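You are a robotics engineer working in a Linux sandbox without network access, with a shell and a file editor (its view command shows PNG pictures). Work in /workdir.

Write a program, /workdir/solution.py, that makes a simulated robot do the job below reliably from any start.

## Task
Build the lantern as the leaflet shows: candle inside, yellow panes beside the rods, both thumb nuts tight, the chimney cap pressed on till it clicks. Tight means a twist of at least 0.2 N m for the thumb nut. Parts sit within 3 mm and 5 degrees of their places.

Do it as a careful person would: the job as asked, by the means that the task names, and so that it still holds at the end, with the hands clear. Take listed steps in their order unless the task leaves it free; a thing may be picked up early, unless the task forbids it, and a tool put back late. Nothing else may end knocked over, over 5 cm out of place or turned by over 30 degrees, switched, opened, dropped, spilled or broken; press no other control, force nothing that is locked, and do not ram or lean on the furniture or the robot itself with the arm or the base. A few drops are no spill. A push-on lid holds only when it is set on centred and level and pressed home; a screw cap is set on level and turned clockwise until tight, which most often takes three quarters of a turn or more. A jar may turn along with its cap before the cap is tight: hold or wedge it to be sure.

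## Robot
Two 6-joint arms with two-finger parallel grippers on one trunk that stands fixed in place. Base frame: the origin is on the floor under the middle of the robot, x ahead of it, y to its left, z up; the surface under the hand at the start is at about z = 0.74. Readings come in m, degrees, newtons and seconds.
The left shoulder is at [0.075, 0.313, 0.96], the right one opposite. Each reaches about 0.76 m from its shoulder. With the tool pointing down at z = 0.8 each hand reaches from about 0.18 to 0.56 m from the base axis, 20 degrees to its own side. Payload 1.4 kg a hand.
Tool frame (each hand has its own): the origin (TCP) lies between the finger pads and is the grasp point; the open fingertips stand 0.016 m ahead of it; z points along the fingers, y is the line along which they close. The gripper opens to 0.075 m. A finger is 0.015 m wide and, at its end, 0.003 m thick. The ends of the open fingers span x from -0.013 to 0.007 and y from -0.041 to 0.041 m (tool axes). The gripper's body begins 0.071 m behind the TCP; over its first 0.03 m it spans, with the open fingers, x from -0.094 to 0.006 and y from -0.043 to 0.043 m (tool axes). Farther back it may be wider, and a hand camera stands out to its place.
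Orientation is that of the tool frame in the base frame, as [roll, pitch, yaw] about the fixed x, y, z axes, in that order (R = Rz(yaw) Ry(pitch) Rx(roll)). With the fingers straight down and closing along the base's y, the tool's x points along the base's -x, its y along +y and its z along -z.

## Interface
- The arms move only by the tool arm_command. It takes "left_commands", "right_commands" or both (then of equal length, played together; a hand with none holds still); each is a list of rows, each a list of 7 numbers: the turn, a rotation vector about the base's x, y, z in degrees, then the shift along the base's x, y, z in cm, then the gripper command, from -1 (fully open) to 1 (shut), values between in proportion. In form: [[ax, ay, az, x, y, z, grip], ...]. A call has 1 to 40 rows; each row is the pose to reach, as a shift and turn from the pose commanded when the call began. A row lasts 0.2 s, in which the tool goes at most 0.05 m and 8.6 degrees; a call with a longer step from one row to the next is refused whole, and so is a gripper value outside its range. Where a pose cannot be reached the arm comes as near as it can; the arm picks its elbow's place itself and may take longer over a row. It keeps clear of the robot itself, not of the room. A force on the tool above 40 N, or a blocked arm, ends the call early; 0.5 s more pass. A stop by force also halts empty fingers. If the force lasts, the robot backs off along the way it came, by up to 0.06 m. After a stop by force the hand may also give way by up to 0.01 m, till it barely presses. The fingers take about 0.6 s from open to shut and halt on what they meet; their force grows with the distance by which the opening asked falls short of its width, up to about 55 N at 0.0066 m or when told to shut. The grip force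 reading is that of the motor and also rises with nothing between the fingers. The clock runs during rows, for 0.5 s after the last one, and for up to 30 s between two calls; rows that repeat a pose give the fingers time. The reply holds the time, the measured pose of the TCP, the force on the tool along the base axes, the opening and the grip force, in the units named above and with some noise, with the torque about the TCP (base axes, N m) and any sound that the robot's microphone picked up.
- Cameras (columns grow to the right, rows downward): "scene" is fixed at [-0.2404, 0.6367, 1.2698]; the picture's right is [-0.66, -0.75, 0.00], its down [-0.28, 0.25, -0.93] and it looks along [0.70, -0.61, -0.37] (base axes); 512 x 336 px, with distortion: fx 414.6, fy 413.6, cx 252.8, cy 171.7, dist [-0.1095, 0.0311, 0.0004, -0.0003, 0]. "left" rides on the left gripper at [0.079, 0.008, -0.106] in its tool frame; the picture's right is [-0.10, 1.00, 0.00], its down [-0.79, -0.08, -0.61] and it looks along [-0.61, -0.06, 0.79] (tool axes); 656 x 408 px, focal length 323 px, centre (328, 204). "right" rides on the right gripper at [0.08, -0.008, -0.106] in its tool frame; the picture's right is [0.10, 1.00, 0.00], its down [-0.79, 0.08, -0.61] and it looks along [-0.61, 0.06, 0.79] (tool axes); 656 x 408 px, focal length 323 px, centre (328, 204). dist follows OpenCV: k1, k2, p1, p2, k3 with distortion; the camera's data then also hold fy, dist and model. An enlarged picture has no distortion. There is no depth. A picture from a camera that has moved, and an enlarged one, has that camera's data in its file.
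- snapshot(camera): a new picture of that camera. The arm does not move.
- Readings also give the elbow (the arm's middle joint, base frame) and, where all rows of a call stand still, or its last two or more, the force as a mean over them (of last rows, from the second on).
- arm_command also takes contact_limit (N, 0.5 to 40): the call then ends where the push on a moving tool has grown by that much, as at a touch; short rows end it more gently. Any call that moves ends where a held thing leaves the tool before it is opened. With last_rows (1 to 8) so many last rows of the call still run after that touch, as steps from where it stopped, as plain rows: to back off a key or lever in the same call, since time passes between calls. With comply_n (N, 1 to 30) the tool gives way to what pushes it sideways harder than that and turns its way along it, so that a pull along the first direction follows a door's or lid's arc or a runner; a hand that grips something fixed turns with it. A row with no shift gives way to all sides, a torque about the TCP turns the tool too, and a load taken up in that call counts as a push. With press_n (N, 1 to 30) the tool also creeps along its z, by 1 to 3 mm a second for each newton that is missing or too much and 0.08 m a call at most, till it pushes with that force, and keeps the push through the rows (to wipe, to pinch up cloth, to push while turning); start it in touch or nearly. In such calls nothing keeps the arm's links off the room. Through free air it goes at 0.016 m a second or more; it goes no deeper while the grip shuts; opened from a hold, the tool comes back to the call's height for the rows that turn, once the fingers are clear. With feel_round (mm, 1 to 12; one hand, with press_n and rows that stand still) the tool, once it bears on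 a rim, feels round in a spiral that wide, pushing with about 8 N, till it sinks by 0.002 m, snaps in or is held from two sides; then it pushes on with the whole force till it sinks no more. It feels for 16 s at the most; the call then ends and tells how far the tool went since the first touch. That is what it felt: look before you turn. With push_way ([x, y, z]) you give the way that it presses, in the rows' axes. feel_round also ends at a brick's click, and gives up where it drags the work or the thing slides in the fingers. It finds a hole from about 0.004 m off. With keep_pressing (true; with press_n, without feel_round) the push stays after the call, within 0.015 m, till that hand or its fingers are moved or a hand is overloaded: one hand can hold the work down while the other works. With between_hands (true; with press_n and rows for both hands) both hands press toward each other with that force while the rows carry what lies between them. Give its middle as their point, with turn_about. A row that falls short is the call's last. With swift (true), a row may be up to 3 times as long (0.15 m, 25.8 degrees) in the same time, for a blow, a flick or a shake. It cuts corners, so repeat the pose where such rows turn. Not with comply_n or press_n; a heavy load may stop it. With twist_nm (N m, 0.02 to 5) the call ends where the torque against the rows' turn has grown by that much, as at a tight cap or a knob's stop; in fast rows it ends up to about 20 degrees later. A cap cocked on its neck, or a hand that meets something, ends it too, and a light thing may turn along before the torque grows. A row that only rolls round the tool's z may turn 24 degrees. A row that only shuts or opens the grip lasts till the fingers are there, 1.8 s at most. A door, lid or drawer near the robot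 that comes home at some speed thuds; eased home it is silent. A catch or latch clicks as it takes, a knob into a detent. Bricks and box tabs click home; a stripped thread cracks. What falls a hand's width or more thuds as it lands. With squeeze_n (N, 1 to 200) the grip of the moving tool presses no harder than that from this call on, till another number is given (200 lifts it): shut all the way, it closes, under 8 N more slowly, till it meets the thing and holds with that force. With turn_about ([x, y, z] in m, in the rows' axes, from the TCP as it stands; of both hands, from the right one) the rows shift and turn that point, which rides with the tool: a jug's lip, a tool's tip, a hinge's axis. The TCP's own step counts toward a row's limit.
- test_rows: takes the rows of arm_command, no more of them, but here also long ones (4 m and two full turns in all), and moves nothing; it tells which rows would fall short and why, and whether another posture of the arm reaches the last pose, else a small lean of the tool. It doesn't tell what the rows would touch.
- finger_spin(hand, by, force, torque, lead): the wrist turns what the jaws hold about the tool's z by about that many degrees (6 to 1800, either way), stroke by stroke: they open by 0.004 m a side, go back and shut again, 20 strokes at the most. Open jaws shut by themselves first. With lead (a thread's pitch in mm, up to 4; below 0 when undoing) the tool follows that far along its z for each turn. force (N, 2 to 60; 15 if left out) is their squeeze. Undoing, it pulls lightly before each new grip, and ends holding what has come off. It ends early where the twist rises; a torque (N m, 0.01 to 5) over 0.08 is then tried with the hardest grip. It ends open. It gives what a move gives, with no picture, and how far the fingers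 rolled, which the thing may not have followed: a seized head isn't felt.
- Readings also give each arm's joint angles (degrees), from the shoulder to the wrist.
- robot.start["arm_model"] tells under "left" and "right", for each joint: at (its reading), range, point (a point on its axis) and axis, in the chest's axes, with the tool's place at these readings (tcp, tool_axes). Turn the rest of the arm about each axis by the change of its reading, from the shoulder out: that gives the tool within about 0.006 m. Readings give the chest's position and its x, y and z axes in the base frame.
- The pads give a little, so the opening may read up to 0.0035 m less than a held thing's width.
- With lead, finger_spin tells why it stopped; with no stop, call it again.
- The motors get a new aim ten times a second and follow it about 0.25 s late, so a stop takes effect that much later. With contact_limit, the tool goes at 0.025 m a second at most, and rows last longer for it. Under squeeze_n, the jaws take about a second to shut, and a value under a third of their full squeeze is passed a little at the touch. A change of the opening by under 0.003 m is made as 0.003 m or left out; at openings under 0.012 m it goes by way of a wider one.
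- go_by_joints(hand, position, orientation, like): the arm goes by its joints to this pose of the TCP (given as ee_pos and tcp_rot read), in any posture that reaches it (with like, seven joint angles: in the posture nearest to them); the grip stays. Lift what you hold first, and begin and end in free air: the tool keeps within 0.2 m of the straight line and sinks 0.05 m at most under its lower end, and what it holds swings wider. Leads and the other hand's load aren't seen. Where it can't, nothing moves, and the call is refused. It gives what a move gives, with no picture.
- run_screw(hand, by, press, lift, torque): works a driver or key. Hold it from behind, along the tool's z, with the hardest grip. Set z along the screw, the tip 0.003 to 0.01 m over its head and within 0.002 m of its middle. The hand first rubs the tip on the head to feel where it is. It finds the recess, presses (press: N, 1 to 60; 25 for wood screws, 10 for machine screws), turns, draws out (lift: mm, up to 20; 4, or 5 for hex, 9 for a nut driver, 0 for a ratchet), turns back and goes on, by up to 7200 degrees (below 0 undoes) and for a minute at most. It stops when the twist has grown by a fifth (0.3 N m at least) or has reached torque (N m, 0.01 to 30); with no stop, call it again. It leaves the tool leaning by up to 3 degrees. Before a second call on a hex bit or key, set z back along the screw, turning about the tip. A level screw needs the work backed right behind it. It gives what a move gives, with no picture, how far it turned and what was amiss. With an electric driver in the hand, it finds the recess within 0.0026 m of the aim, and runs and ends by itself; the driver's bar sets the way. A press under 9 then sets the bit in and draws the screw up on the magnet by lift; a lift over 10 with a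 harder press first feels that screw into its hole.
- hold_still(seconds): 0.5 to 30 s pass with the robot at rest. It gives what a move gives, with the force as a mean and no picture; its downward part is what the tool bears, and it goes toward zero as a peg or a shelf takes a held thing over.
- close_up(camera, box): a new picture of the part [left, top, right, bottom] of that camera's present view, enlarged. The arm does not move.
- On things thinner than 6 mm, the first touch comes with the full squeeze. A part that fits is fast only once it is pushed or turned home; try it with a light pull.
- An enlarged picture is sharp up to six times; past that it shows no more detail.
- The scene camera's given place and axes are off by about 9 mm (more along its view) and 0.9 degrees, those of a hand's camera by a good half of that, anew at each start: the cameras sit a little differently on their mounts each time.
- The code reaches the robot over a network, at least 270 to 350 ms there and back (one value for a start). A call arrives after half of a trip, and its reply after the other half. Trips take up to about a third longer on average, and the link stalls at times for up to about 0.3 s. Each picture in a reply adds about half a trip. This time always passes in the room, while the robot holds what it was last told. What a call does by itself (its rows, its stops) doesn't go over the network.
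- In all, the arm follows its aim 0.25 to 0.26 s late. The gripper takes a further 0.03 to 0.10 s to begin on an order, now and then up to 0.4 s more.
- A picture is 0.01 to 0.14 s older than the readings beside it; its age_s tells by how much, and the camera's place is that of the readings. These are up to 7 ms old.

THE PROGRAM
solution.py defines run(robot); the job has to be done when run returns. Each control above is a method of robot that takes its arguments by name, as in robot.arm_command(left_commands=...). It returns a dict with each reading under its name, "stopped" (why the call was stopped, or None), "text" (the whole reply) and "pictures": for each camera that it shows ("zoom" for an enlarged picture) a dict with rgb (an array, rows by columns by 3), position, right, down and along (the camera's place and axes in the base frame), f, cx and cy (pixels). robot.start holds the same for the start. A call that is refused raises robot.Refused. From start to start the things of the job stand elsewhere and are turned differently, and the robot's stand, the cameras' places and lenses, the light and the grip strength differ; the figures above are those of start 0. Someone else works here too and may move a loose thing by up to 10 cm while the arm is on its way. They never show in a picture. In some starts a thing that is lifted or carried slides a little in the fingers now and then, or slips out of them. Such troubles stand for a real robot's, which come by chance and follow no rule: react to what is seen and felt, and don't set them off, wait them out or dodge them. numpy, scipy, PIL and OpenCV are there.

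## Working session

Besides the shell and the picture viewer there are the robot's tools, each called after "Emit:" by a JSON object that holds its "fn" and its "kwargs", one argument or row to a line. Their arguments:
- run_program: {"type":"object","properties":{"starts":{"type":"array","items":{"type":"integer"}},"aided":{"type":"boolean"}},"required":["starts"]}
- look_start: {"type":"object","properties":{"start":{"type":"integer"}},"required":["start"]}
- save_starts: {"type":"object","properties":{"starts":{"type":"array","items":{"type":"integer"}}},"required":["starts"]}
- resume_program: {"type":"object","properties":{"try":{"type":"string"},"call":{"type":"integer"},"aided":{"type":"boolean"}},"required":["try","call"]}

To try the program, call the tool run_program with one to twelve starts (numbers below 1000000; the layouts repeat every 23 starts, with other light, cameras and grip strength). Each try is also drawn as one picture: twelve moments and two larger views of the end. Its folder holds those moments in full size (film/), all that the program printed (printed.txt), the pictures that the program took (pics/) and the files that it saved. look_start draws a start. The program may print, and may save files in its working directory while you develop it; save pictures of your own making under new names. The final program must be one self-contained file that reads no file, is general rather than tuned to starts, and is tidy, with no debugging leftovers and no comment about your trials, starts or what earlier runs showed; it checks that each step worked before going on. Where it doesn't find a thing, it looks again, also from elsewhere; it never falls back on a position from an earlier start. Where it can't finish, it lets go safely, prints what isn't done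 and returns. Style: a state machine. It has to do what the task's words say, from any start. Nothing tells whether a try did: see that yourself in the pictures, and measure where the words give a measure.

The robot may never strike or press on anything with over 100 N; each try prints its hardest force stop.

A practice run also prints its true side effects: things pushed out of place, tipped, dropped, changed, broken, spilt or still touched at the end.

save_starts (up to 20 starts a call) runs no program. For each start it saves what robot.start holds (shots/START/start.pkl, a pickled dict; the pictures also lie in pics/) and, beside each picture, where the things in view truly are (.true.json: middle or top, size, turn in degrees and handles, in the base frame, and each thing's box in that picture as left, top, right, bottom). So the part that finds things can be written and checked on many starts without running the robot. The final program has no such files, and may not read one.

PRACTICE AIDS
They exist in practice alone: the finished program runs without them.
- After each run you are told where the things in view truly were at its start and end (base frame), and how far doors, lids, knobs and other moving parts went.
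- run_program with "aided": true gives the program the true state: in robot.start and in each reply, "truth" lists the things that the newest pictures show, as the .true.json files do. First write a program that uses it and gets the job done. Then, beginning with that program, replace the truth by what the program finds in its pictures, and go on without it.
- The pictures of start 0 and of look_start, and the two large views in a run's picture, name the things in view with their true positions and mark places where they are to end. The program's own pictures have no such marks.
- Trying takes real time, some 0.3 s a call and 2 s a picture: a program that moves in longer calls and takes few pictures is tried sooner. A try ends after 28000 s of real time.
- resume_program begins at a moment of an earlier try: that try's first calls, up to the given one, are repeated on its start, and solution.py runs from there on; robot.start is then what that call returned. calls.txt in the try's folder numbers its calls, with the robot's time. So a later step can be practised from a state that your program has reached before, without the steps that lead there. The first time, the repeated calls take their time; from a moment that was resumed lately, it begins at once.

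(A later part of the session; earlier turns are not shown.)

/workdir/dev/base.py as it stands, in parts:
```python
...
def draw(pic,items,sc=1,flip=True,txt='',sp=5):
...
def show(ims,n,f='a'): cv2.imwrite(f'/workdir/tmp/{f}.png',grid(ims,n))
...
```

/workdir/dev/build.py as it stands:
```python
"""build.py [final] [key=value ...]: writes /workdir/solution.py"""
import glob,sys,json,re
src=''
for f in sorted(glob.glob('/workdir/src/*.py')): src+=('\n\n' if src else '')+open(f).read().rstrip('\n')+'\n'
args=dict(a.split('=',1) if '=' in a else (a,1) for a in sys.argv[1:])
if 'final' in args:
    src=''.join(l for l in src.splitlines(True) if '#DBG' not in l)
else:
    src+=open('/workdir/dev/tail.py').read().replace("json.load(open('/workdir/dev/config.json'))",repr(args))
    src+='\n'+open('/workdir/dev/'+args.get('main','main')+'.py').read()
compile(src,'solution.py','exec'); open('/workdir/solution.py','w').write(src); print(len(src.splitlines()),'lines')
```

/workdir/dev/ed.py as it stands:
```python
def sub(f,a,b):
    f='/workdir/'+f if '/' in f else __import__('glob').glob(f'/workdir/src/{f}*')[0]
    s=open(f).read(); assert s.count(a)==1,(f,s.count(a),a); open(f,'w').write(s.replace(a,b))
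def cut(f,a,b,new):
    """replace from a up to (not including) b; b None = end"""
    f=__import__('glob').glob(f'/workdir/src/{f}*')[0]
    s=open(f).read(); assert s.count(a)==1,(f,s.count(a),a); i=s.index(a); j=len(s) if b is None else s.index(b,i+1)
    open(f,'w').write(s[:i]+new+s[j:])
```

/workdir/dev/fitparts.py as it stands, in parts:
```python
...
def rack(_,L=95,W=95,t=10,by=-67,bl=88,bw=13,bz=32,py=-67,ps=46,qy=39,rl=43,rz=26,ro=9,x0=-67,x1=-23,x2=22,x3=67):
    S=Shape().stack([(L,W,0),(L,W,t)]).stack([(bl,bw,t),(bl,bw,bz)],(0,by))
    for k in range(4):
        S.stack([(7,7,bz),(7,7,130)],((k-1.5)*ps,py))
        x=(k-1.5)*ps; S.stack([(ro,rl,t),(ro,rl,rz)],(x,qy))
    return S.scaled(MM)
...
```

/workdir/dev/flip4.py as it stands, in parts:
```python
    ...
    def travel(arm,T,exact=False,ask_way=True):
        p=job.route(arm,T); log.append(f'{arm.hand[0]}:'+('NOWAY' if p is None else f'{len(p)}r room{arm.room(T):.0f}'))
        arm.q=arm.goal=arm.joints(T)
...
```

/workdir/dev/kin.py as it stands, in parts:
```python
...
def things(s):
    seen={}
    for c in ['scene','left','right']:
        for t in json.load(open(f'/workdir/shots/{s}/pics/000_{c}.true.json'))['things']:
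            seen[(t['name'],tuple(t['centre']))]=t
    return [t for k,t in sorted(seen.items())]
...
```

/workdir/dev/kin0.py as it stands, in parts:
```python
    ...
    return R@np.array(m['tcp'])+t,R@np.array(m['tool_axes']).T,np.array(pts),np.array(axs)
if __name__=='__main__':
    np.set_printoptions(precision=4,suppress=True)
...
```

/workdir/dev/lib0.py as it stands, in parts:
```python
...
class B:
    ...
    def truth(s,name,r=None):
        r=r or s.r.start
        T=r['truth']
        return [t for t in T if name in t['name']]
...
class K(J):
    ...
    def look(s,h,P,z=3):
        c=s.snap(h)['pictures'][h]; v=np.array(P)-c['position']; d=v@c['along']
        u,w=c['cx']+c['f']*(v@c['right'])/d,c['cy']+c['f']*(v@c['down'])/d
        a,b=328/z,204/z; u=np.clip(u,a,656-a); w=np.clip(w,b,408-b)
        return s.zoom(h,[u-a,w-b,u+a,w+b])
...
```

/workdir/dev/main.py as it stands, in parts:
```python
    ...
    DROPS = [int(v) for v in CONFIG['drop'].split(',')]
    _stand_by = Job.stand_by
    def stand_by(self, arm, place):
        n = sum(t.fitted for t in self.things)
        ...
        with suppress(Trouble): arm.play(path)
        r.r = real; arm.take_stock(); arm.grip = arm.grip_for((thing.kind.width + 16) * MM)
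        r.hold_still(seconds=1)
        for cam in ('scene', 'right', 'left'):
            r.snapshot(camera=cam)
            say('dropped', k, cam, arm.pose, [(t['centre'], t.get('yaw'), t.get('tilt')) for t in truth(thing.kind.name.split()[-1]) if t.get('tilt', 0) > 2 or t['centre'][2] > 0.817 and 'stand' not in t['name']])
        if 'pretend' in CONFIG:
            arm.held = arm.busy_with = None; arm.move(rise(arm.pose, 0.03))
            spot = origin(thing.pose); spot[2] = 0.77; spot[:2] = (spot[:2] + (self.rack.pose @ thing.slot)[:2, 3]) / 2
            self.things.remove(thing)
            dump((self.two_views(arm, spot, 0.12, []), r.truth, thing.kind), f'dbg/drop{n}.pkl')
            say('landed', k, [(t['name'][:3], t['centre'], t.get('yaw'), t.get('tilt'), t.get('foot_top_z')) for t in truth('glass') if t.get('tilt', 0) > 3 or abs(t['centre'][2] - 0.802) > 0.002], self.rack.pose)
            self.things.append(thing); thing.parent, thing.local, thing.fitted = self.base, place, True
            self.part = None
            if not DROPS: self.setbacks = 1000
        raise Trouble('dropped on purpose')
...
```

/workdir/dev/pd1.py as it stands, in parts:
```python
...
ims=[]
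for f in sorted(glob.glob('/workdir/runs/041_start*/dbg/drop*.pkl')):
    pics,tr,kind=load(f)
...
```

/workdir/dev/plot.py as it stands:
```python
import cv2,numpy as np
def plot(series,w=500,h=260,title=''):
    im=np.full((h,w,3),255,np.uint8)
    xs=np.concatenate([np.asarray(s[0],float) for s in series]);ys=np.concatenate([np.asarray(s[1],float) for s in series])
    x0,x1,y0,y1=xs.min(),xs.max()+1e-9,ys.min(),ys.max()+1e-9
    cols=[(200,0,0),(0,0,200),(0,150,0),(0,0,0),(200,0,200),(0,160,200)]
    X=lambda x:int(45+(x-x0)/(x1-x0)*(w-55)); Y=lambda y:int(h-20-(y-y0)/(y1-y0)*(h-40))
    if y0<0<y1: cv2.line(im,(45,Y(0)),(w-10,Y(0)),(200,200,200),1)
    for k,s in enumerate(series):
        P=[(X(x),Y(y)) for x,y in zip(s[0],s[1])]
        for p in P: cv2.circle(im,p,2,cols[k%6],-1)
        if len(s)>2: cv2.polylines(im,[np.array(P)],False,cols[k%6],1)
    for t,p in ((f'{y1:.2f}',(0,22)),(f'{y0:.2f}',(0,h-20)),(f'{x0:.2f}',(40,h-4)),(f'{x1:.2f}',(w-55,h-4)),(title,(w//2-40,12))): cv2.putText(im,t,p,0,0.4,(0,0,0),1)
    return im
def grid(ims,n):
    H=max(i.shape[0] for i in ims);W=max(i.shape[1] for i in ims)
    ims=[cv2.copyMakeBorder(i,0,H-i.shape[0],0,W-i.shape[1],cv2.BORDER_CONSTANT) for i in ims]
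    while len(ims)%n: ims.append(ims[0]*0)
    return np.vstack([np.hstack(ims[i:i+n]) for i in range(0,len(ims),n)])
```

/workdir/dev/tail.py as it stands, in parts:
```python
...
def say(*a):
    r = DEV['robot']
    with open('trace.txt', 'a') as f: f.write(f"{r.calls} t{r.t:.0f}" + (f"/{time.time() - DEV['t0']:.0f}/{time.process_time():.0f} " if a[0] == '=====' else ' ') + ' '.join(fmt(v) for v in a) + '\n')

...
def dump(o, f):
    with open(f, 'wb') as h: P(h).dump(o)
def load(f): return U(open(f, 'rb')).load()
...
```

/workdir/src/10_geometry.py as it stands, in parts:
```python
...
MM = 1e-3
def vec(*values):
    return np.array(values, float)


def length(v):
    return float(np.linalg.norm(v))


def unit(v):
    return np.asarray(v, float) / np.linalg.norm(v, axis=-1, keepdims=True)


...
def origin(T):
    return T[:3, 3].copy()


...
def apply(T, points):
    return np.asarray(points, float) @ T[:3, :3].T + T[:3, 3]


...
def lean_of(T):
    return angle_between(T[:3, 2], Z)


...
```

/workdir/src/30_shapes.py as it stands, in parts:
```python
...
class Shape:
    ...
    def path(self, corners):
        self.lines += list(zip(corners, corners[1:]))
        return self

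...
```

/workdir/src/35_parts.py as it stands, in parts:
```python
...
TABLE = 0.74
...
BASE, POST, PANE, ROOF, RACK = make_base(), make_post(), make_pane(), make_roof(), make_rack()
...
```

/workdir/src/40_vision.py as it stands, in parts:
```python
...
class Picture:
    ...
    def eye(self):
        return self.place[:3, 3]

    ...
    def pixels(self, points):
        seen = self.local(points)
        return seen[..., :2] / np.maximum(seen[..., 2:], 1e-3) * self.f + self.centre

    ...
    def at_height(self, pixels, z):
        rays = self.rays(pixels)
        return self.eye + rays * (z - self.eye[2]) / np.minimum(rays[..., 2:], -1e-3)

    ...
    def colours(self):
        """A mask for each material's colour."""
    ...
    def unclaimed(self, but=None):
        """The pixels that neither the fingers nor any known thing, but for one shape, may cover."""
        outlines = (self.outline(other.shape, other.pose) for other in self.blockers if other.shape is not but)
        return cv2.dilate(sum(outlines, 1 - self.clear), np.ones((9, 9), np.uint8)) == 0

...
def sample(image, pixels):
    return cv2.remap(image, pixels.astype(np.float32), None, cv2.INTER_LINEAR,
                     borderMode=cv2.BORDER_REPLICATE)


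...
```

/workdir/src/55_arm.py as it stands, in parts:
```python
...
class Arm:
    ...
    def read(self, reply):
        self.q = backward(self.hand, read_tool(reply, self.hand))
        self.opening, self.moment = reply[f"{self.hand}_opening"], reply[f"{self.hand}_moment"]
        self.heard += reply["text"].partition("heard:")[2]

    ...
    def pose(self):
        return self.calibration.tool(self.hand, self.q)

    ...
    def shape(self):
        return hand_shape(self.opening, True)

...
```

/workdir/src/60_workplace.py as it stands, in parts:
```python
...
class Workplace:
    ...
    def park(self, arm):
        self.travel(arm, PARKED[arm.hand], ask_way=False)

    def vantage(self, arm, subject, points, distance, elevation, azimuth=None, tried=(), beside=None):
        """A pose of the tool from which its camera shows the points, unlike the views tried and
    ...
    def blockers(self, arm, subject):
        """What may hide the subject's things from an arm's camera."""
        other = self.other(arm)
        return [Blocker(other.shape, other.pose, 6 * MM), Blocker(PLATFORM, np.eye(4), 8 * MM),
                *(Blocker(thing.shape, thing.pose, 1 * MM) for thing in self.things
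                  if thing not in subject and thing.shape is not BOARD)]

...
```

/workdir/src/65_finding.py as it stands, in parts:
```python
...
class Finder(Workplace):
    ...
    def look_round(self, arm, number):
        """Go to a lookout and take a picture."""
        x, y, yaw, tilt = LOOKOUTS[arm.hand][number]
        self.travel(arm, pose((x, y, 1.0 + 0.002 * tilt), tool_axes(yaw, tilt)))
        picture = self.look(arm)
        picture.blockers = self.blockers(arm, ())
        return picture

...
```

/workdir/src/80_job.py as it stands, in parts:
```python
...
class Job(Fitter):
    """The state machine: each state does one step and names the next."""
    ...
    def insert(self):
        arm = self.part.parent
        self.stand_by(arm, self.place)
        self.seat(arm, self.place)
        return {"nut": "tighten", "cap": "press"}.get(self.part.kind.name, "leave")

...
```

View /workdir/tmp/a.png

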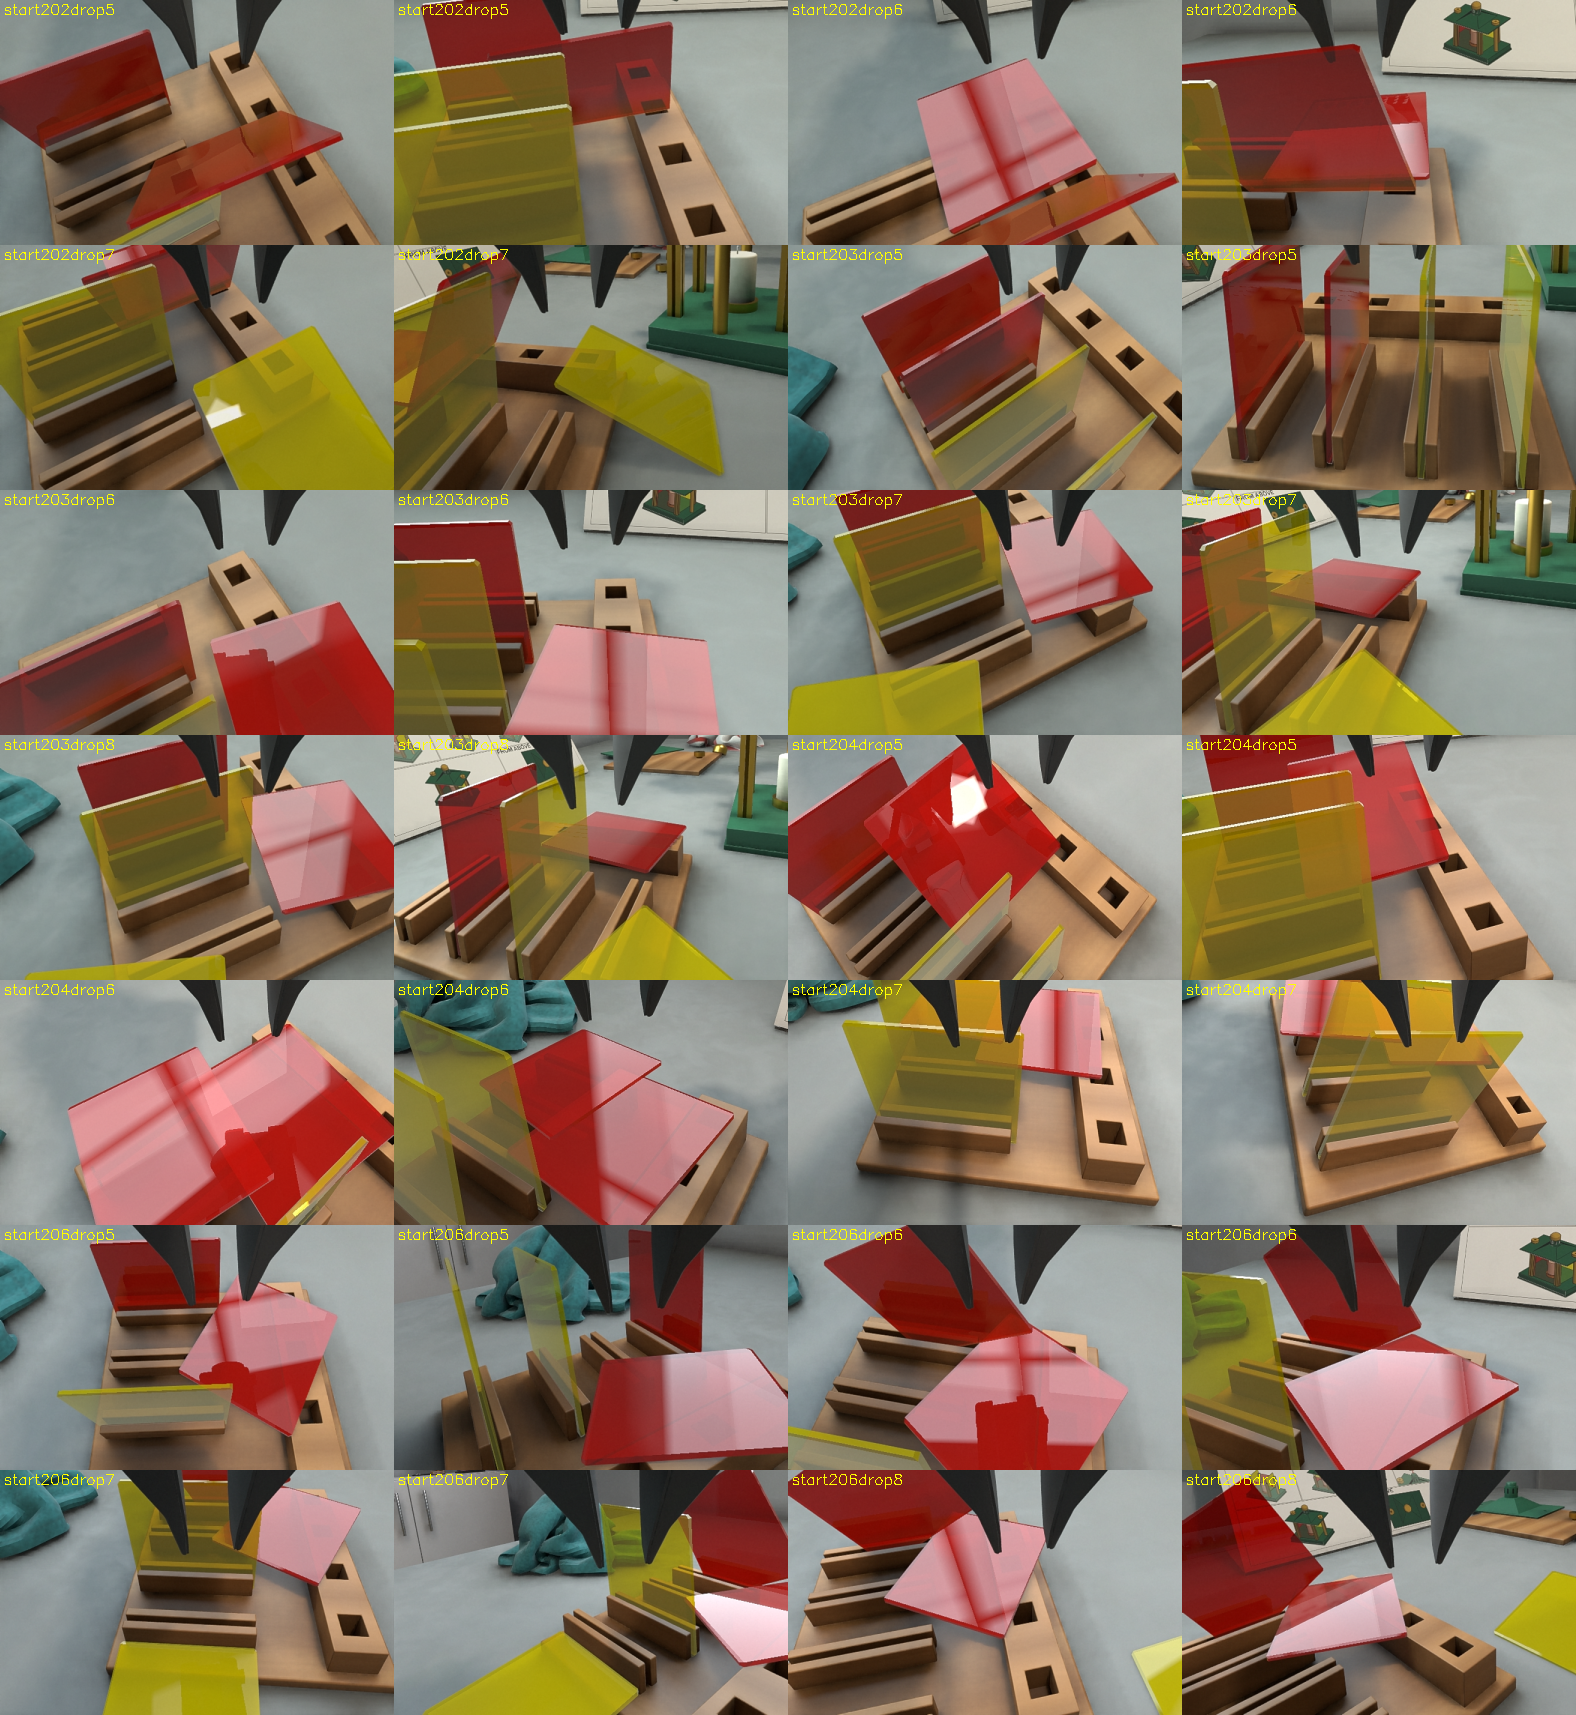

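```bash
cd /workdir; cat > dev/pd2.py <<'E'
from base import *
def tint(picture, kind):
    r, g, b = cv2.split(np.log(cv2.GaussianBlur(picture.rgb, (0, 0), 0.8).astype(np.float32) + 6))
    red, yellow = r - g + 0.03, g - b - 0.02
    return (red > 0.15) & (red - yellow > 0.22) if kind.name[0]=='r' else picture.colours['brass']
def cover(pictures, kind, spot, seed=0):
    gains, chance = [], np.random.default_rng(seed)
    for picture in pictures:
        gain = np.where(tint(picture, kind), 1, -1) * picture.unclaimed(RACK)
        gain = cv2.GaussianBlur(gain.astype(np.float32), (0, 0), 4 * MM * picture.f / length(spot - picture.eye))
        gains.append(np.pad(gain[1:-1, 1:-1], 1))
    grid = np.array([(x, 0, z) for x, z in itertools.product(np.linspace(-6/7, 6/7, 7), repeat=2)]) * PANE.extent
    N=12000
    middles, turns = np.tile(spot, (N, 1)), Rotation.identity(N)
    for size in np.geomspace(1, 0.02, 14):
        middles = middles + chance.normal(size=middles.shape) * size * (0.05,0.05,0.025)
        turns = turns * Rotation.from_rotvec(chance.normal(size=middles.shape) * size ** 1.2 * 1.3)
        R = turns.as_matrix()
        middles[:, 2] = np.maximum(middles[:, 2], TABLE + np.abs(R[:, 2]) @ PANE.extent)
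        points, covered = middles[:, None] + grid @ R.transpose(0, 2, 1), 0
        for picture, gain in zip(pictures, gains):
            sight = middles - picture.eye
            area = np.abs((R[:, :, 1] * unit(sight)).sum(1)) * length(spot - picture.eye) ** 2 / (sight ** 2).sum(1)
            covered += area * sample(gain, picture.pixels(points)).mean(1)
        best = np.argsort(-covered)[:N // 20].repeat(20)
        middles, turns = middles[best], turns[best]
    return pose(middles[0], turns[0].as_matrix()) @ pose(-PANE.middle), covered.max()
if __name__=='__main__':
  ims=[]
  for f in sorted(glob.glob('/workdir/runs/041_start*/dbg/drop*.pkl')):
    pics,tr,kind=load(f)
    ts=[t for t in tr if kind.name[:3]==t['name'][:3] and t.get('tilt',0)>10]
    if not ts: continue
    rays=[p.rays(p.size/2) for p in pics]
    spot=np.mean([p.at_height(p.size/2,0.775) for p in pics],0)
    t0=time.time(); T,c=cover(pics,kind,spot); t1=time.time()
    print(f[14:],kind.name,(apply(T,PANE.middle)*1e3).round(),round(lean_of(T)),round(c,2),round(t1-t0,1),[(t['centre'],t.get('tilt')) for t in ts])
    for p in pics:
        bl=p.blockers; p.blockers=[]; im=draw(p,[(PANE,T)],0.6,txt=f[18:26]+f[-9:-4]); p.blockers=bl
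        m=cv2.resize((p.unclaimed(RACK)*1).astype(np.uint8),im.shape[1::-1])[::-1,::-1]; im[m==0]//=2
        ims.append(im)
  show(ims,4)
E
cd dev; python3 pd2.py
```

```text
041_start202/dbg/drop5.pkl red pane [423. 222. 855.] 171 0.55 0.9 [([0.438, 0.215, 0.818], 31)]
041_start202/dbg/drop6.pkl red pane [464. 221. 817.] 81 1.63 1.1 [([0.522, 0.212, 0.775], 90), ([0.438, 0.215, 0.818], 31)]
041_start202/dbg/drop7.pkl yellow pane [341. 179. 767.] 69 1.25 1.2 [([0.338, 0.17, 0.764], 116)]
041_start203/dbg/drop6.pkl red pane [420. 165. 780.] 86 1.59 1.0 [([0.428, 0.167, 0.775], 90)]
041_start203/dbg/drop7.pkl yellow pane [282. 380. 821.] 94 1.1 1.0 [([0.33, 0.313, 0.759], 90)]
041_start203/dbg/drop8.pkl yellow pane [416. 264. 809.] 89 1.08 0.9 [([0.329, 0.313, 0.759], 90)]
041_start204/dbg/drop5.pkl red pane [458. 313. 813.] 127 0.93 1.0 [([0.452, 0.314, 0.798], 62)]
041_start204/dbg/drop6.pkl red pane [462. 311. 794.] 74 1.76 1.0 [([0.477, 0.38, 0.774], 91), ([0.458, 0.307, 0.774], 90)]
041_start206/dbg/drop5.pkl red pane [471. 272. 768.] 93 1.52 1.0 [([0.473, 0.27, 0.775], 88)]
041_start206/dbg/drop6.pkl red pane [427. 274. 826.] 46 1.99 0.9 [([0.513, 0.33, 0.818], 30), ([0.473, 0.269, 0.775], 88)]
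041_start206/dbg/drop7.pkl yellow pane [256. 198. 853.] 104 3.3 0.9 [([0.314, 0.35, 0.747], 97)]
041_start206/dbg/drop8.pkl yellow pane [259. 322. 875.] 31 0.84 0.9 [([0.346, 0.123, 0.754], 76), ([0.314, 0.35, 0.747], 97)]
```

View /workdir/tmp/a.png

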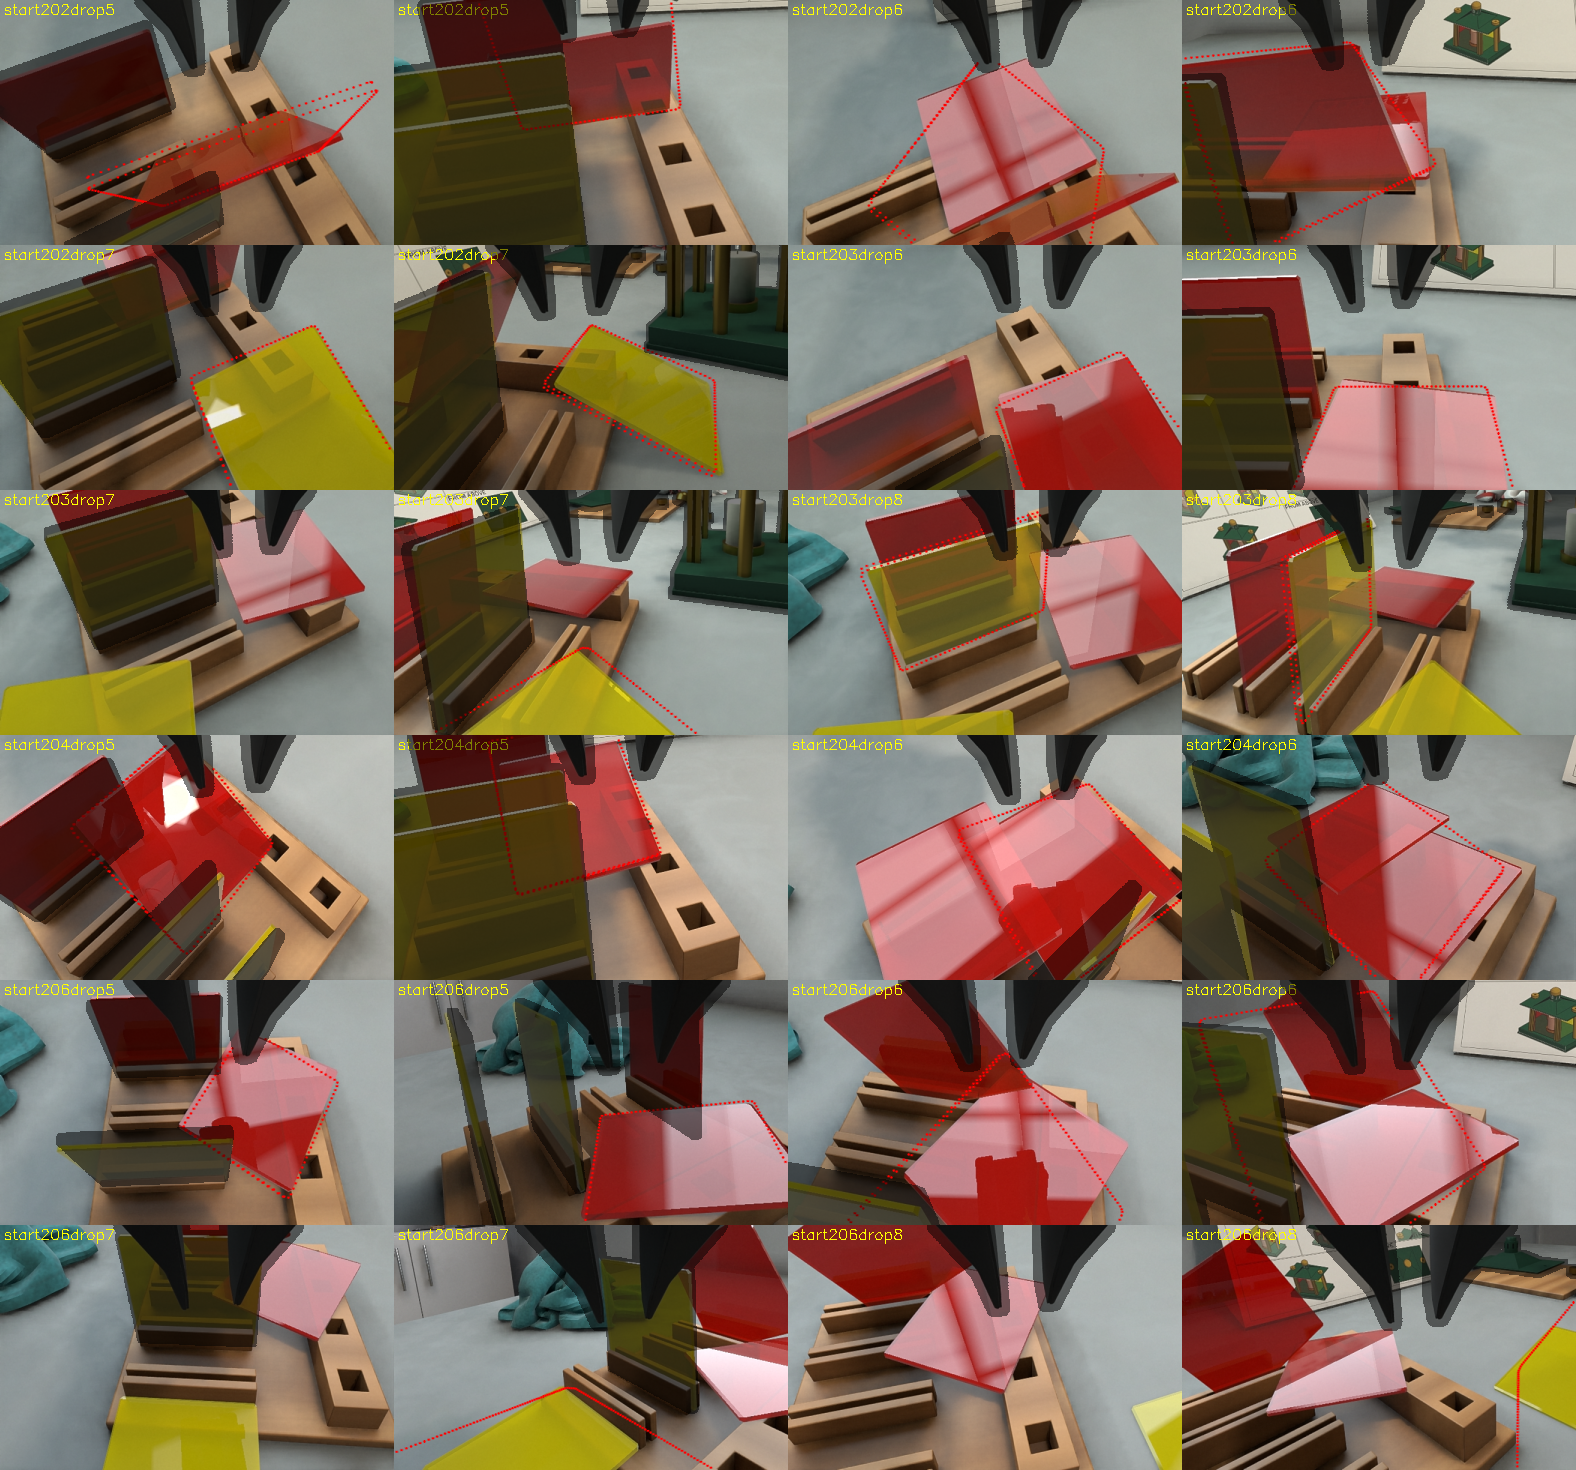

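```bash
cd /workdir; python3 - <<'E'
import sys; sys.path.insert(0,'/workdir/dev')
from ed import *
s=open('dev/main.py').read()
i=s.index("            spot = origin(thing.pose); spot[2] = 0.77"); j=s.index("            say('landed'")
s=s[:i]+'''            self.things.remove(thing); pics = [self.look_round(arm, 0)]
            ts = [t for t in truth(thing.kind.name.split()[0] + ' glass') if all(length(np.subtract(t['centre'], c)) > 0.012 for c in LANDED + [o.centre for o in self.things if o.shape is PANE and not o.fitted])]
            spot = vec(*ts[0]['centre']) if ts else self.rack.centre; LANDED.append(spot.copy()); trs = list(r.truth)
            spot = spot + rng.normal(size=3) * 0.012; tried = []
            points = spot + 0.05 * np.vstack([np.eye(3), -np.eye(3)]) * (1, 1, 0.4)
            for viewer, el in ((arm, 70), (arm, 54), (arm, 36), (arm, 54), (self.right, 50)):
                with suppress(Trouble):
                    self.travel(viewer, self.vantage(viewer, (), points, 0.28, el, tried=tried))
                    pics.append(self.look(viewer, spot + 2.5 * (points - spot), 3.5)); pics[-1].blockers = self.blockers(viewer, ()); tried.append(unit(spot - pics[-1].eye))
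            self.park(self.right)
            dump((pics, trs + list(r.truth), thing.kind, spot, LANDED[-1], self), f'dbg/drop{n}.pkl')
'''+s[j:]
s=s.replace("    _stand_by = Job.stand_by\n","    _stand_by, LANDED = Job.stand_by, []\n")
open('dev/main.py','w').write(s)
E
python3 dev/build.py drop=5,6,7,8 pretend
```

```text
2658 lines
```

Emit:
{"fn": "run_program", "kwargs": {
  "starts": [277,280,283,287],
  "aided": true
}}

```text
start 277: the program ran to its end; ended at 1087 s after 463 calls; force stops 0; side effects: none; picture: runs/051_start277/film.png
truly, at the start (base frame, m): lantern base middle [0.475, 0.079, 0.813], turned -76.0 degrees; grooved post middle [0.577, 0.245, 0.812], turned -98.0 degrees; grooved post middle [0.532, 0.252, 0.812], turned -98.0 degrees; grooved post middle [0.486, 0.258, 0.812], turned -98.0 degrees; grooved post middle [0.44, 0.265, 0.812], turned -98.0 degrees; red glass pane middle [0.591, 0.35, 0.802], turned -98.0 degrees; red glass pane middle [0.545, 0.357, 0.802], turned -98.0 degrees; yellow glass pane middle [0.503, 0.363, 0.802], turned -98.0 degrees; yellow glass pane middle [0.457, 0.369, 0.802], turned -98.0 degrees; pillar candle middle [0.4, -0.108, 0.77], turned -123.0 degrees; lantern roof middle [0.632, -0.312, 0.781], turned -157.0 degrees; thumb nut middle [0.503, -0.175, 0.757], turned 30.0 degrees; chimney cap middle [0.446, -0.319, 0.758], turned 8.0 degrees; striped cloth middle [0.477, -0.515, 0.761], its own corners [[0.583, -0.501, 0.753], [0.55, -0.593, 0.741], [0.472, -0.566, 0.788], [0.414, -0.419, 0.741]], 25% lying open; teal t-shirt middle [0.503, 0.589, 0.772], its own corners (two of the hem, then the upper outer ends) [[0.424, 0.585, 0.741], [0.496, 0.593, 0.741], [0.552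, 0.491, 0.741], [0.448, 0.666, 0.741]], the middle of its top edge [0.587, 0.567, 0.745], 20% lying open; pane stand middle [0.518, 0.32, 0.757], turned -98.0 degrees
truly, at the end (base frame, m): lantern base middle [0.277, -0.017, 0.813], turned -81.0 degrees; grooved post middle [0.22, 0.024, 0.808], turned -171.0 degrees; grooved post middle [0.318, 0.04, 0.808], turned -171.0 degrees; grooved post middle [0.335, -0.058, 0.808], turned -171.0 degrees; red glass pane middle [0.496, 0.366, 0.771], turned -165.0 degrees; red glass pane middle [0.414, 0.328, 0.813], turned -99.0 degrees; yellow glass pane middle [0.412, 0.367, 0.802], turned -98.0 degrees; yellow glass pane middle [0.298, 0.385, 0.747], turned -98.0 degrees; pillar candle middle [0.276, -0.018, 0.794], turned -114.0 degrees; lantern roof middle [0.632, -0.312, 0.781], turned -157.0 degrees; thumb nut middle [0.503, -0.175, 0.757], turned 30.0 degrees; thumb nut middle [0.491, -0.256, 0.757], turned 92.0 degrees; chimney cap middle [0.446, -0.319, 0.758], turned 8.0 degrees; pane stand middle [0.429, 0.324, 0.757], turned -98.0 degrees; striped cloth middle [0.477, -0.515, 0.761], its own corners [[0.583, -0.501, 0.753], [0.55, -0.593, 0.741], [0.472, -0.566, 0.788], [0.414, -0.419, 0.741]], 25% lying open; square parts board middle [0.565, -0.227, 0.745], turned -88.0 degrees

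start 280: the program ran to its end; ended at 687 s after 313 calls; force stops 0; side effects: none; picture: runs/051_start280/film.png
truly, at the start (base frame, m): lantern base middle [0.464, 0.115, 0.813], turned -102.0 degrees; grooved post middle [0.598, 0.283, 0.812], turned -93.0 degrees; grooved post middle [0.553, 0.286, 0.812], turned -93.0 degrees; grooved post middle [0.507, 0.288, 0.812], turned -93.0 degrees; grooved post middle [0.461, 0.29, 0.812], turned -93.0 degrees; red glass pane middle [0.602, 0.389, 0.802], turned -93.0 degrees; red glass pane middle [0.556, 0.392, 0.802], turned -93.0 degrees; yellow glass pane middle [0.513, 0.394, 0.802], turned -93.0 degrees; yellow glass pane middle [0.467, 0.396, 0.802], turned -93.0 degrees; pillar candle middle [0.401, -0.082, 0.77], turned 16.0 degrees; lantern roof middle [0.626, -0.247, 0.781], turned -57.0 degrees; thumb nut middle [0.459, -0.099, 0.757], turned -152.0 degrees; thumb nut middle [0.485, -0.187, 0.757], turned 90.0 degrees; chimney cap middle [0.471, -0.319, 0.752], turned 44.0 degrees; striped cloth middle [0.477, -0.465, 0.761], its own corners [[0.583, -0.451, 0.753], [0.55, -0.543, 0.741], [0.472, -0.516, 0.788], [0.414, -0.369, 0.741]], 25% lying open; teal t-shirt middle [0.503, 0.639, 0.772], its own corners (two of the hem, then the upper outer ends) [[0.424, 0.635, 0.741], [0.496, 0.643, 0.741], [0.552, 0.541, 0.741], [0.448, 0.716, 0.741]], the middle of its top edge [0.587, 0.617, 0.745], 20% lying open
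truly, at the end (base frame, m): lantern base middle [0.285, -0.008, 0.813], turned -104.0 degrees; grooved post middle [0.248, 0.052, 0.808], turned -104.0 degrees; grooved post middle [0.225, -0.045, 0.808], turned 166.0 degrees; grooved post middle [0.346, 0.029, 0.808], turned -104.0 degrees; grooved post middle [0.322, -0.069, 0.808], turned -104.0 degrees; red glass pane middle [0.513, 0.43, 0.771], turned 179.0 degrees; red glass pane middle [0.459, 0.309, 0.775], turned -58.0 degrees; yellow glass pane middle [0.42, 0.337, 0.777], turned -103.0 degrees; yellow glass pane middle [0.366, 0.397, 0.802], turned -93.0 degrees; pillar candle middle [0.285, -0.008, 0.794], turned 47.0 degrees; lantern roof middle [0.626, -0.247, 0.781], turned -57.0 degrees; thumb nut middle [0.459, -0.099, 0.757], turned -152.0 degrees; thumb nut middle [0.485, -0.187, 0.757], turned 90.0 degrees; chimney cap middle [0.471, -0.319, 0.752], turned 44.0 degrees; pane stand middle [0.436, 0.353, 0.757], turned -93.0 degrees; teal t-shirt middle [0.503, 0.639, 0.772], its own corners (two of the hem, then the upper outer ends) [[0.424, 0.635, 0.741], [0.496, 0.643, 0.741], [0.552, 0.541, 0.741], [0.448, 0.716, 0.741]], the middle of its top edge [0.587, 0.617, 0.745], 20% lying open

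start 283: the program ran to its end; ended at 799 s after 352 calls; force stops 0; side effects: none; picture: runs/051_start283/film.png
truly, at the start (base frame, m): lantern base middle [0.485, 0.052, 0.813], turned -77.0 degrees; grooved post middle [0.617, 0.247, 0.812], turned -86.0 degrees; grooved post middle [0.571, 0.244, 0.812], turned -86.0 degrees; grooved post middle [0.525, 0.241, 0.812], turned -86.0 degrees; grooved post middle [0.479, 0.238, 0.812], turned -86.0 degrees; red glass pane middle [0.608, 0.353, 0.802], turned -86.0 degrees; red glass pane middle [0.562, 0.35, 0.802], turned -86.0 degrees; yellow glass pane middle [0.52, 0.347, 0.802], turned -86.0 degrees; yellow glass pane middle [0.474, 0.344, 0.802], turned -86.0 degrees; pillar candle middle [0.584, -0.063, 0.759], turned 2.0 degrees; lantern roof middle [0.638, -0.214, 0.781], turned 4.0 degrees; thumb nut middle [0.411, -0.189, 0.747], turned 102.0 degrees; thumb nut middle [0.48, -0.237, 0.757], turned 89.0 degrees; chimney cap middle [0.457, -0.328, 0.759], turned -173.0 degrees; square parts board middle [0.555, -0.212, 0.745], turned -91.0 degrees; teal t-shirt middle [0.503, 0.589, 0.772], its own corners (two of the hem, then the upper outer ends) [[0.424, 0.585, 0.741], [0.496, 0.593, 0.741], [0.552, 0.491, 0.741], [0.448, 0.666, 0.741]], the middle of its top edge [0.587, 0.566, 0.745], 20% lying open
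truly, at the end (base frame, m): lantern base middle [0.281, -0.017, 0.813], turned -80.0 degrees; grooved post middle [0.223, 0.024, 0.808], turned -170.0 degrees; grooved post middle [0.322, 0.04, 0.808], turned -170.0 degrees; grooved post middle [0.24, -0.075, 0.808], turned -170.0 degrees; grooved post middle [0.339, -0.058, 0.808], turned -170.0 degrees; red glass pane middle [0.496, 0.333, 0.771], turned -121.0 degrees; red glass pane middle [0.447, 0.235, 0.775], turned -113.0 degrees; yellow glass pane middle [0.476, 0.337, 0.776], turned -90.0 degrees; yellow glass pane middle [0.369, 0.344, 0.802], turned -87.0 degrees; pillar candle middle [0.28, -0.018, 0.794], turned 102.0 degrees; lantern roof middle [0.638, -0.214, 0.781], turned 4.0 degrees; thumb nut middle [0.411, -0.189, 0.747], turned 102.0 degrees; thumb nut middle [0.48, -0.237, 0.757], turned 89.0 degrees; chimney cap middle [0.457, -0.328, 0.759], turned -173.0 degrees; pane stand middle [0.438, 0.308, 0.757], turned -87.0 degrees; striped cloth middle [0.477, -0.515, 0.761], its own corners [[0.583, -0.501, 0.753], [0.55, -0.593, 0.741], [0.472, -0.566, 0.788], [0.414, -0.419, 0.741]], 25% lying open

start 287: the program ran to its end; ended at 779 s after 357 calls; force stops 0; side effects: none; picture: runs/051_start287/film.png
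truly, at the start (base frame, m): lantern base middle [0.498, -0.049, 0.813], turned -79.0 degrees; grooved post middle [0.594, 0.124, 0.812], turned -101.0 degrees; grooved post middle [0.549, 0.132, 0.812], turned -101.0 degrees; grooved post middle [0.504, 0.141, 0.812], turned -101.0 degrees; grooved post middle [0.459, 0.15, 0.812], turned -101.0 degrees; red glass pane middle [0.613, 0.228, 0.802], turned -101.0 degrees; red glass pane middle [0.568, 0.237, 0.802], turned -101.0 degrees; yellow glass pane middle [0.525, 0.245, 0.802], turned -101.0 degrees; yellow glass pane middle [0.48, 0.253, 0.802], turned -101.0 degrees; pillar candle middle [0.429, -0.198, 0.77], turned -148.0 degrees; lantern roof middle [0.614, -0.35, 0.781], turned -101.0 degrees; thumb nut middle [0.39, -0.312, 0.747], turned 171.0 degrees; thumb nut middle [0.485, -0.337, 0.757], turned 90.0 degrees; chimney cap middle [0.478, -0.418, 0.762], turned -95.0 degrees; teal t-shirt middle [0.503, 0.489, 0.772], its own corners (two of the hem, then the upper outer ends) [[0.424, 0.485, 0.741], [0.496, 0.493, 0.741], [0.552, 0.391, 0.741], [0.448, 0.566, 0.741]], the middle of its top edge [0.587, 0.467, 0.745], 20% lying open; square parts board middle [0.56, -0.31, 0.745], turned -90.0 degrees
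truly, at the end (base frame, m): lantern base middle [0.29, -0.019, 0.813], turned -91.0 degrees; grooved post middle [0.241, 0.032, 0.808], turned 179.0 degrees; grooved post middle [0.341, 0.029, 0.808], turned -91.0 degrees; grooved post middle [0.238, -0.068, 0.808], turned 179.0 degrees; grooved post middle [0.338, -0.07, 0.808], turned 179.0 degrees; red glass pane middle [0.526, 0.192, 0.801], turned -103.0 degrees; red glass pane middle [0.479, 0.205, 0.781], turned -103.0 degrees; yellow glass pane middle [0.375, 0.252, 0.769], turned -110.0 degrees; yellow glass pane middle [0.333, 0.278, 0.747], turned -102.0 degrees; pillar candle middle [0.289, -0.02, 0.794], turned -132.0 degrees; lantern roof middle [0.614, -0.35, 0.781], turned -101.0 degrees; thumb nut middle [0.39, -0.312, 0.747], turned 171.0 degrees; thumb nut middle [0.485, -0.337, 0.757], turned 90.0 degrees; chimney cap middle [0.478, -0.418, 0.762], turned -95.0 degrees; pane stand middle [0.451, 0.21, 0.757], turned -102.0 degrees; teal t-shirt middle [0.503, 0.489, 0.772], its own corners (two of the hem, then the upper outer ends) [[0.424, 0.485, 0.741], [0.496, 0.493, 0.741], [0.552, 0.391, 0.741], [0.448, 0.566, 0.741]], the middle of its top edge [0.587, 0.467, 0.745], 20% lying open
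```

```bash
cd /workdir; for r in runs/051*; do echo $r; grep -a "landed\|TROUBLE\|Error\|Traceback\|END" $r/trace.txt | grep -av purpose | cut -c1-330 | head -14; ls $r/dbg/drop*; done
```

```text
runs/051_start277
219 t475 landed 5 [('red', [0.424, 0.321, 0.82], -110.0, 26, [0.77, 0.87]), ('yel', [0.415, 0.366, 0.802], -99.0, 4, [0.75, 0.855])] [[440.7 325.7 739.7] yaw -9.0 lean 0.4]
246 t542 landed 5 [('red', [0.501, 0.364, 0.771], -165.0, 90, [0.77, 0.773]), ('red', [0.423, 0.327, 0.811], -102.0, 25, [0.749, 0.872]), ('yel', [0.415, 0.366, 0.802], -99.0, 4, [0.75, 0.855])] [[440.8 326.  739.2] yaw -8.9 lean 0.1]
273 t608 landed 1 [('red', [0.501, 0.364, 0.771], -165.0, 90, [0.77, 0.773]), ('red', [0.423, 0.327, 0.811], -102.0, 25, [0.749, 0.872]), ('yel', [0.415, 0.366, 0.802], -99.0, 4, [0.75, 0.855]), ('yel', [0.302, 0.385, 0.747], -99.0, 96, [0.74, 0.754])] [[440.8 325.  739.9] yaw -9.0 lean 0.5]
278 t622 TROUBLE fetch the fingers missed the yellow pane
296 t667 TROUBLE fetch the fingers missed the yellow pane
314 t712 TROUBLE fetch the fingers missed the yellow pane
363 t816 TROUBLE fetch the yellow pane is not where it was
374 t847 TROUBLE fetch the fingers missed the yellow pane
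389 t883 TROUBLE fetch the yellow pane is not where it was
397 t907 TROUBLE fetch the yellow pane is not where it was
405 t931 TROUBLE fetch the yellow pane is not where it was
413 t955 TROUBLE fetch the yellow pane is not where it was
421 t979 TROUBLE fetch the yellow pane is not where it was
432 t1010 TROUBLE fetch the fingers missed the yellow pane
runs/051_start277/dbg/drop5.pkl
runs/051_start277/dbg/drop6.pkl
runs/051_start277/dbg/drop7.pkl
runs/051_start280
234 t501 landed 3 [('red', [0.51, 0.388, 0.802], -94.0, 4, [0.75, 0.855]), ('red', [0.459, 0.309, 0.775], -58.0, 92, [0.77, 0.781])] [[439.  346.6 738.8] yaw -3.8 lean 0.4]
261 t569 landed 4 [('red', [0.514, 0.43, 0.771], 179.0, 90, [0.77, 0.773]), ('red', [0.459, 0.309, 0.775], -58.0, 92, [0.77, 0.781])] [[438.6 347.3 738.2] yaw -4.0 lean 0.3]
287 t626 landed 5 [('red', [0.514, 0.43, 0.771], 179.0, 90, [0.77, 0.773]), ('red', [0.459, 0.309, 0.775], -58.0, 92, [0.77, 0.781]), ('yel', [0.418, 0.394, 0.802], -94.0, 4, [0.75, 0.855]), ('yel', [0.372, 0.396, 0.802], -94.0, 4, [0.75, 0.855])] [[438.5 346.7 739.1] yaw -3.9 lean 0.6]
313 t687 landed 4 [('red', [0.513, 0.43, 0.771], 179.0, 90, [0.77, 0.773]), ('red', [0.459, 0.309, 0.775], -58.0, 92, [0.77, 0.781]), ('yel', [0.42, 0.337, 0.777], -103.0, 91, [0.772, 0.781]), ('yel', [0.366, 0.397, 0.802], -93.0, 4, [0.75, 0.855])] [[438.6 346.6 739.2] yaw -4.1 lean 0.7]
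313 t687 END
runs/051_start280/dbg/drop5.pkl
runs/051_start280/dbg/drop6.pkl
runs/051_start280/dbg/drop7.pkl
runs/051_start280/dbg/drop8.pkl
runs/051_start283
272 t601 landed 5 [('red', [0.507, 0.352, 0.802], -87.0, 4, [0.75, 0.855]), ('red', [0.468, 0.271, 0.8], -80.0, 61, [0.77, 0.83])] [[440.1 310.9 739.6] yaw 3.4 lean 0.4]
298 t664 landed 1 [('red', [0.495, 0.333, 0.771], -121.0, 90, [0.77, 0.773]), ('red', [0.446, 0.234, 0.775], -113.0, 90, [0.774, 0.777])] [[439.9 311.4 739.1] yaw 3.4 lean 0.6]
325 t729 landed 5 [('red', [0.495, 0.333, 0.771], -121.0, 90, [0.77, 0.773]), ('red', [0.447, 0.234, 0.775], -113.0, 90, [0.774, 0.777]), ('yel', [0.415, 0.346, 0.802], -87.0, 4, [0.75, 0.855]), ('yel', [0.369, 0.344, 0.802], -87.0, 4, [0.75, 0.855])] [[440.3 309.9 740. ] yaw 3.3 lean 0.5]
352 t798 landed 1 [('red', [0.496, 0.333, 0.771], -121.0, 90, [0.77, 0.773]), ('red', [0.447, 0.235, 0.775], -113.0, 90, [0.774, 0.777]), ('yel', [0.476, 0.337, 0.776], -90.0, 91, [0.773, 0.78]), ('yel', [0.369, 0.344, 0.802], -87.0, 4, [0.75, 0.855])] [[440.5 309.9 739.8] yaw 3.4 lean 0.7]
352 t798 END
runs/051_start283/dbg/drop5.pkl
runs/051_start283/dbg/drop6.pkl
runs/051_start283/dbg/drop7.pkl
runs/051_start283/dbg/drop8.pkl
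runs/051_start287
276 t592 landed 5 [('red', [0.53, 0.234, 0.802], -102.0, 4, [0.75, 0.855]), ('red', [0.479, 0.207, 0.782], -102.0, 54, [0.75, 0.814])] [[443.3 219.1 740.3] yaw -11.3 lean 0.2]
304 t658 landed 3 [('red', [0.526, 0.192, 0.801], -103.0, 16, [0.75, 0.851]), ('red', [0.479, 0.205, 0.781], -103.0, 55, [0.75, 0.813])] [[443.4 218.6 740. ] yaw -11.5 lean 0.3]
330 t716 landed 5 [('red', [0.526, 0.192, 0.801], -103.0, 17, [0.75, 0.851]), ('red', [0.479, 0.205, 0.781], -103.0, 55, [0.75, 0.813]), ('yel', [0.333, 0.278, 0.747], -102.0, 97, [0.74, 0.755])] [[443.5 218.8 740.6] yaw -11.5 lean 0.7]
357 t779 landed 1 [('red', [0.526, 0.192, 0.801], -103.0, 17, [0.75, 0.851]), ('red', [0.479, 0.205, 0.781], -103.0, 55, [0.75, 0.813]), ('yel', [0.375, 0.252, 0.769], -110.0, 110, [0.747, 0.791]), ('yel', [0.333, 0.278, 0.747], -102.0, 97, [0.74, 0.755])] [[443.7 218.5 740.5] yaw -11.4 lean 0.7]
357 t779 END
runs/051_start287/dbg/drop5.pkl
runs/051_start287/dbg/drop6.pkl
runs/051_start287/dbg/drop7.pkl
runs/051_start287/dbg/drop8.pkl
```

```bash
cd /workdir; cat > dev/pd3.py <<'E'
from base import *
ims=[]
for f in sorted(glob.glob('/workdir/runs/051_start*/dbg/drop*.pkl')):
    if not any(a in f for a in sys.argv[1:]): continue
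    pics,tr,kind,spot,true,job=load(f)
    for p in (pics+pics)[:6]: ims.append(draw(p,[],0.42,txt=f[23:26]+f[-9:-4]))
show(ims,6)
E
cd dev; python3 pd3.py 277 283 
```

```text
(no output)
```

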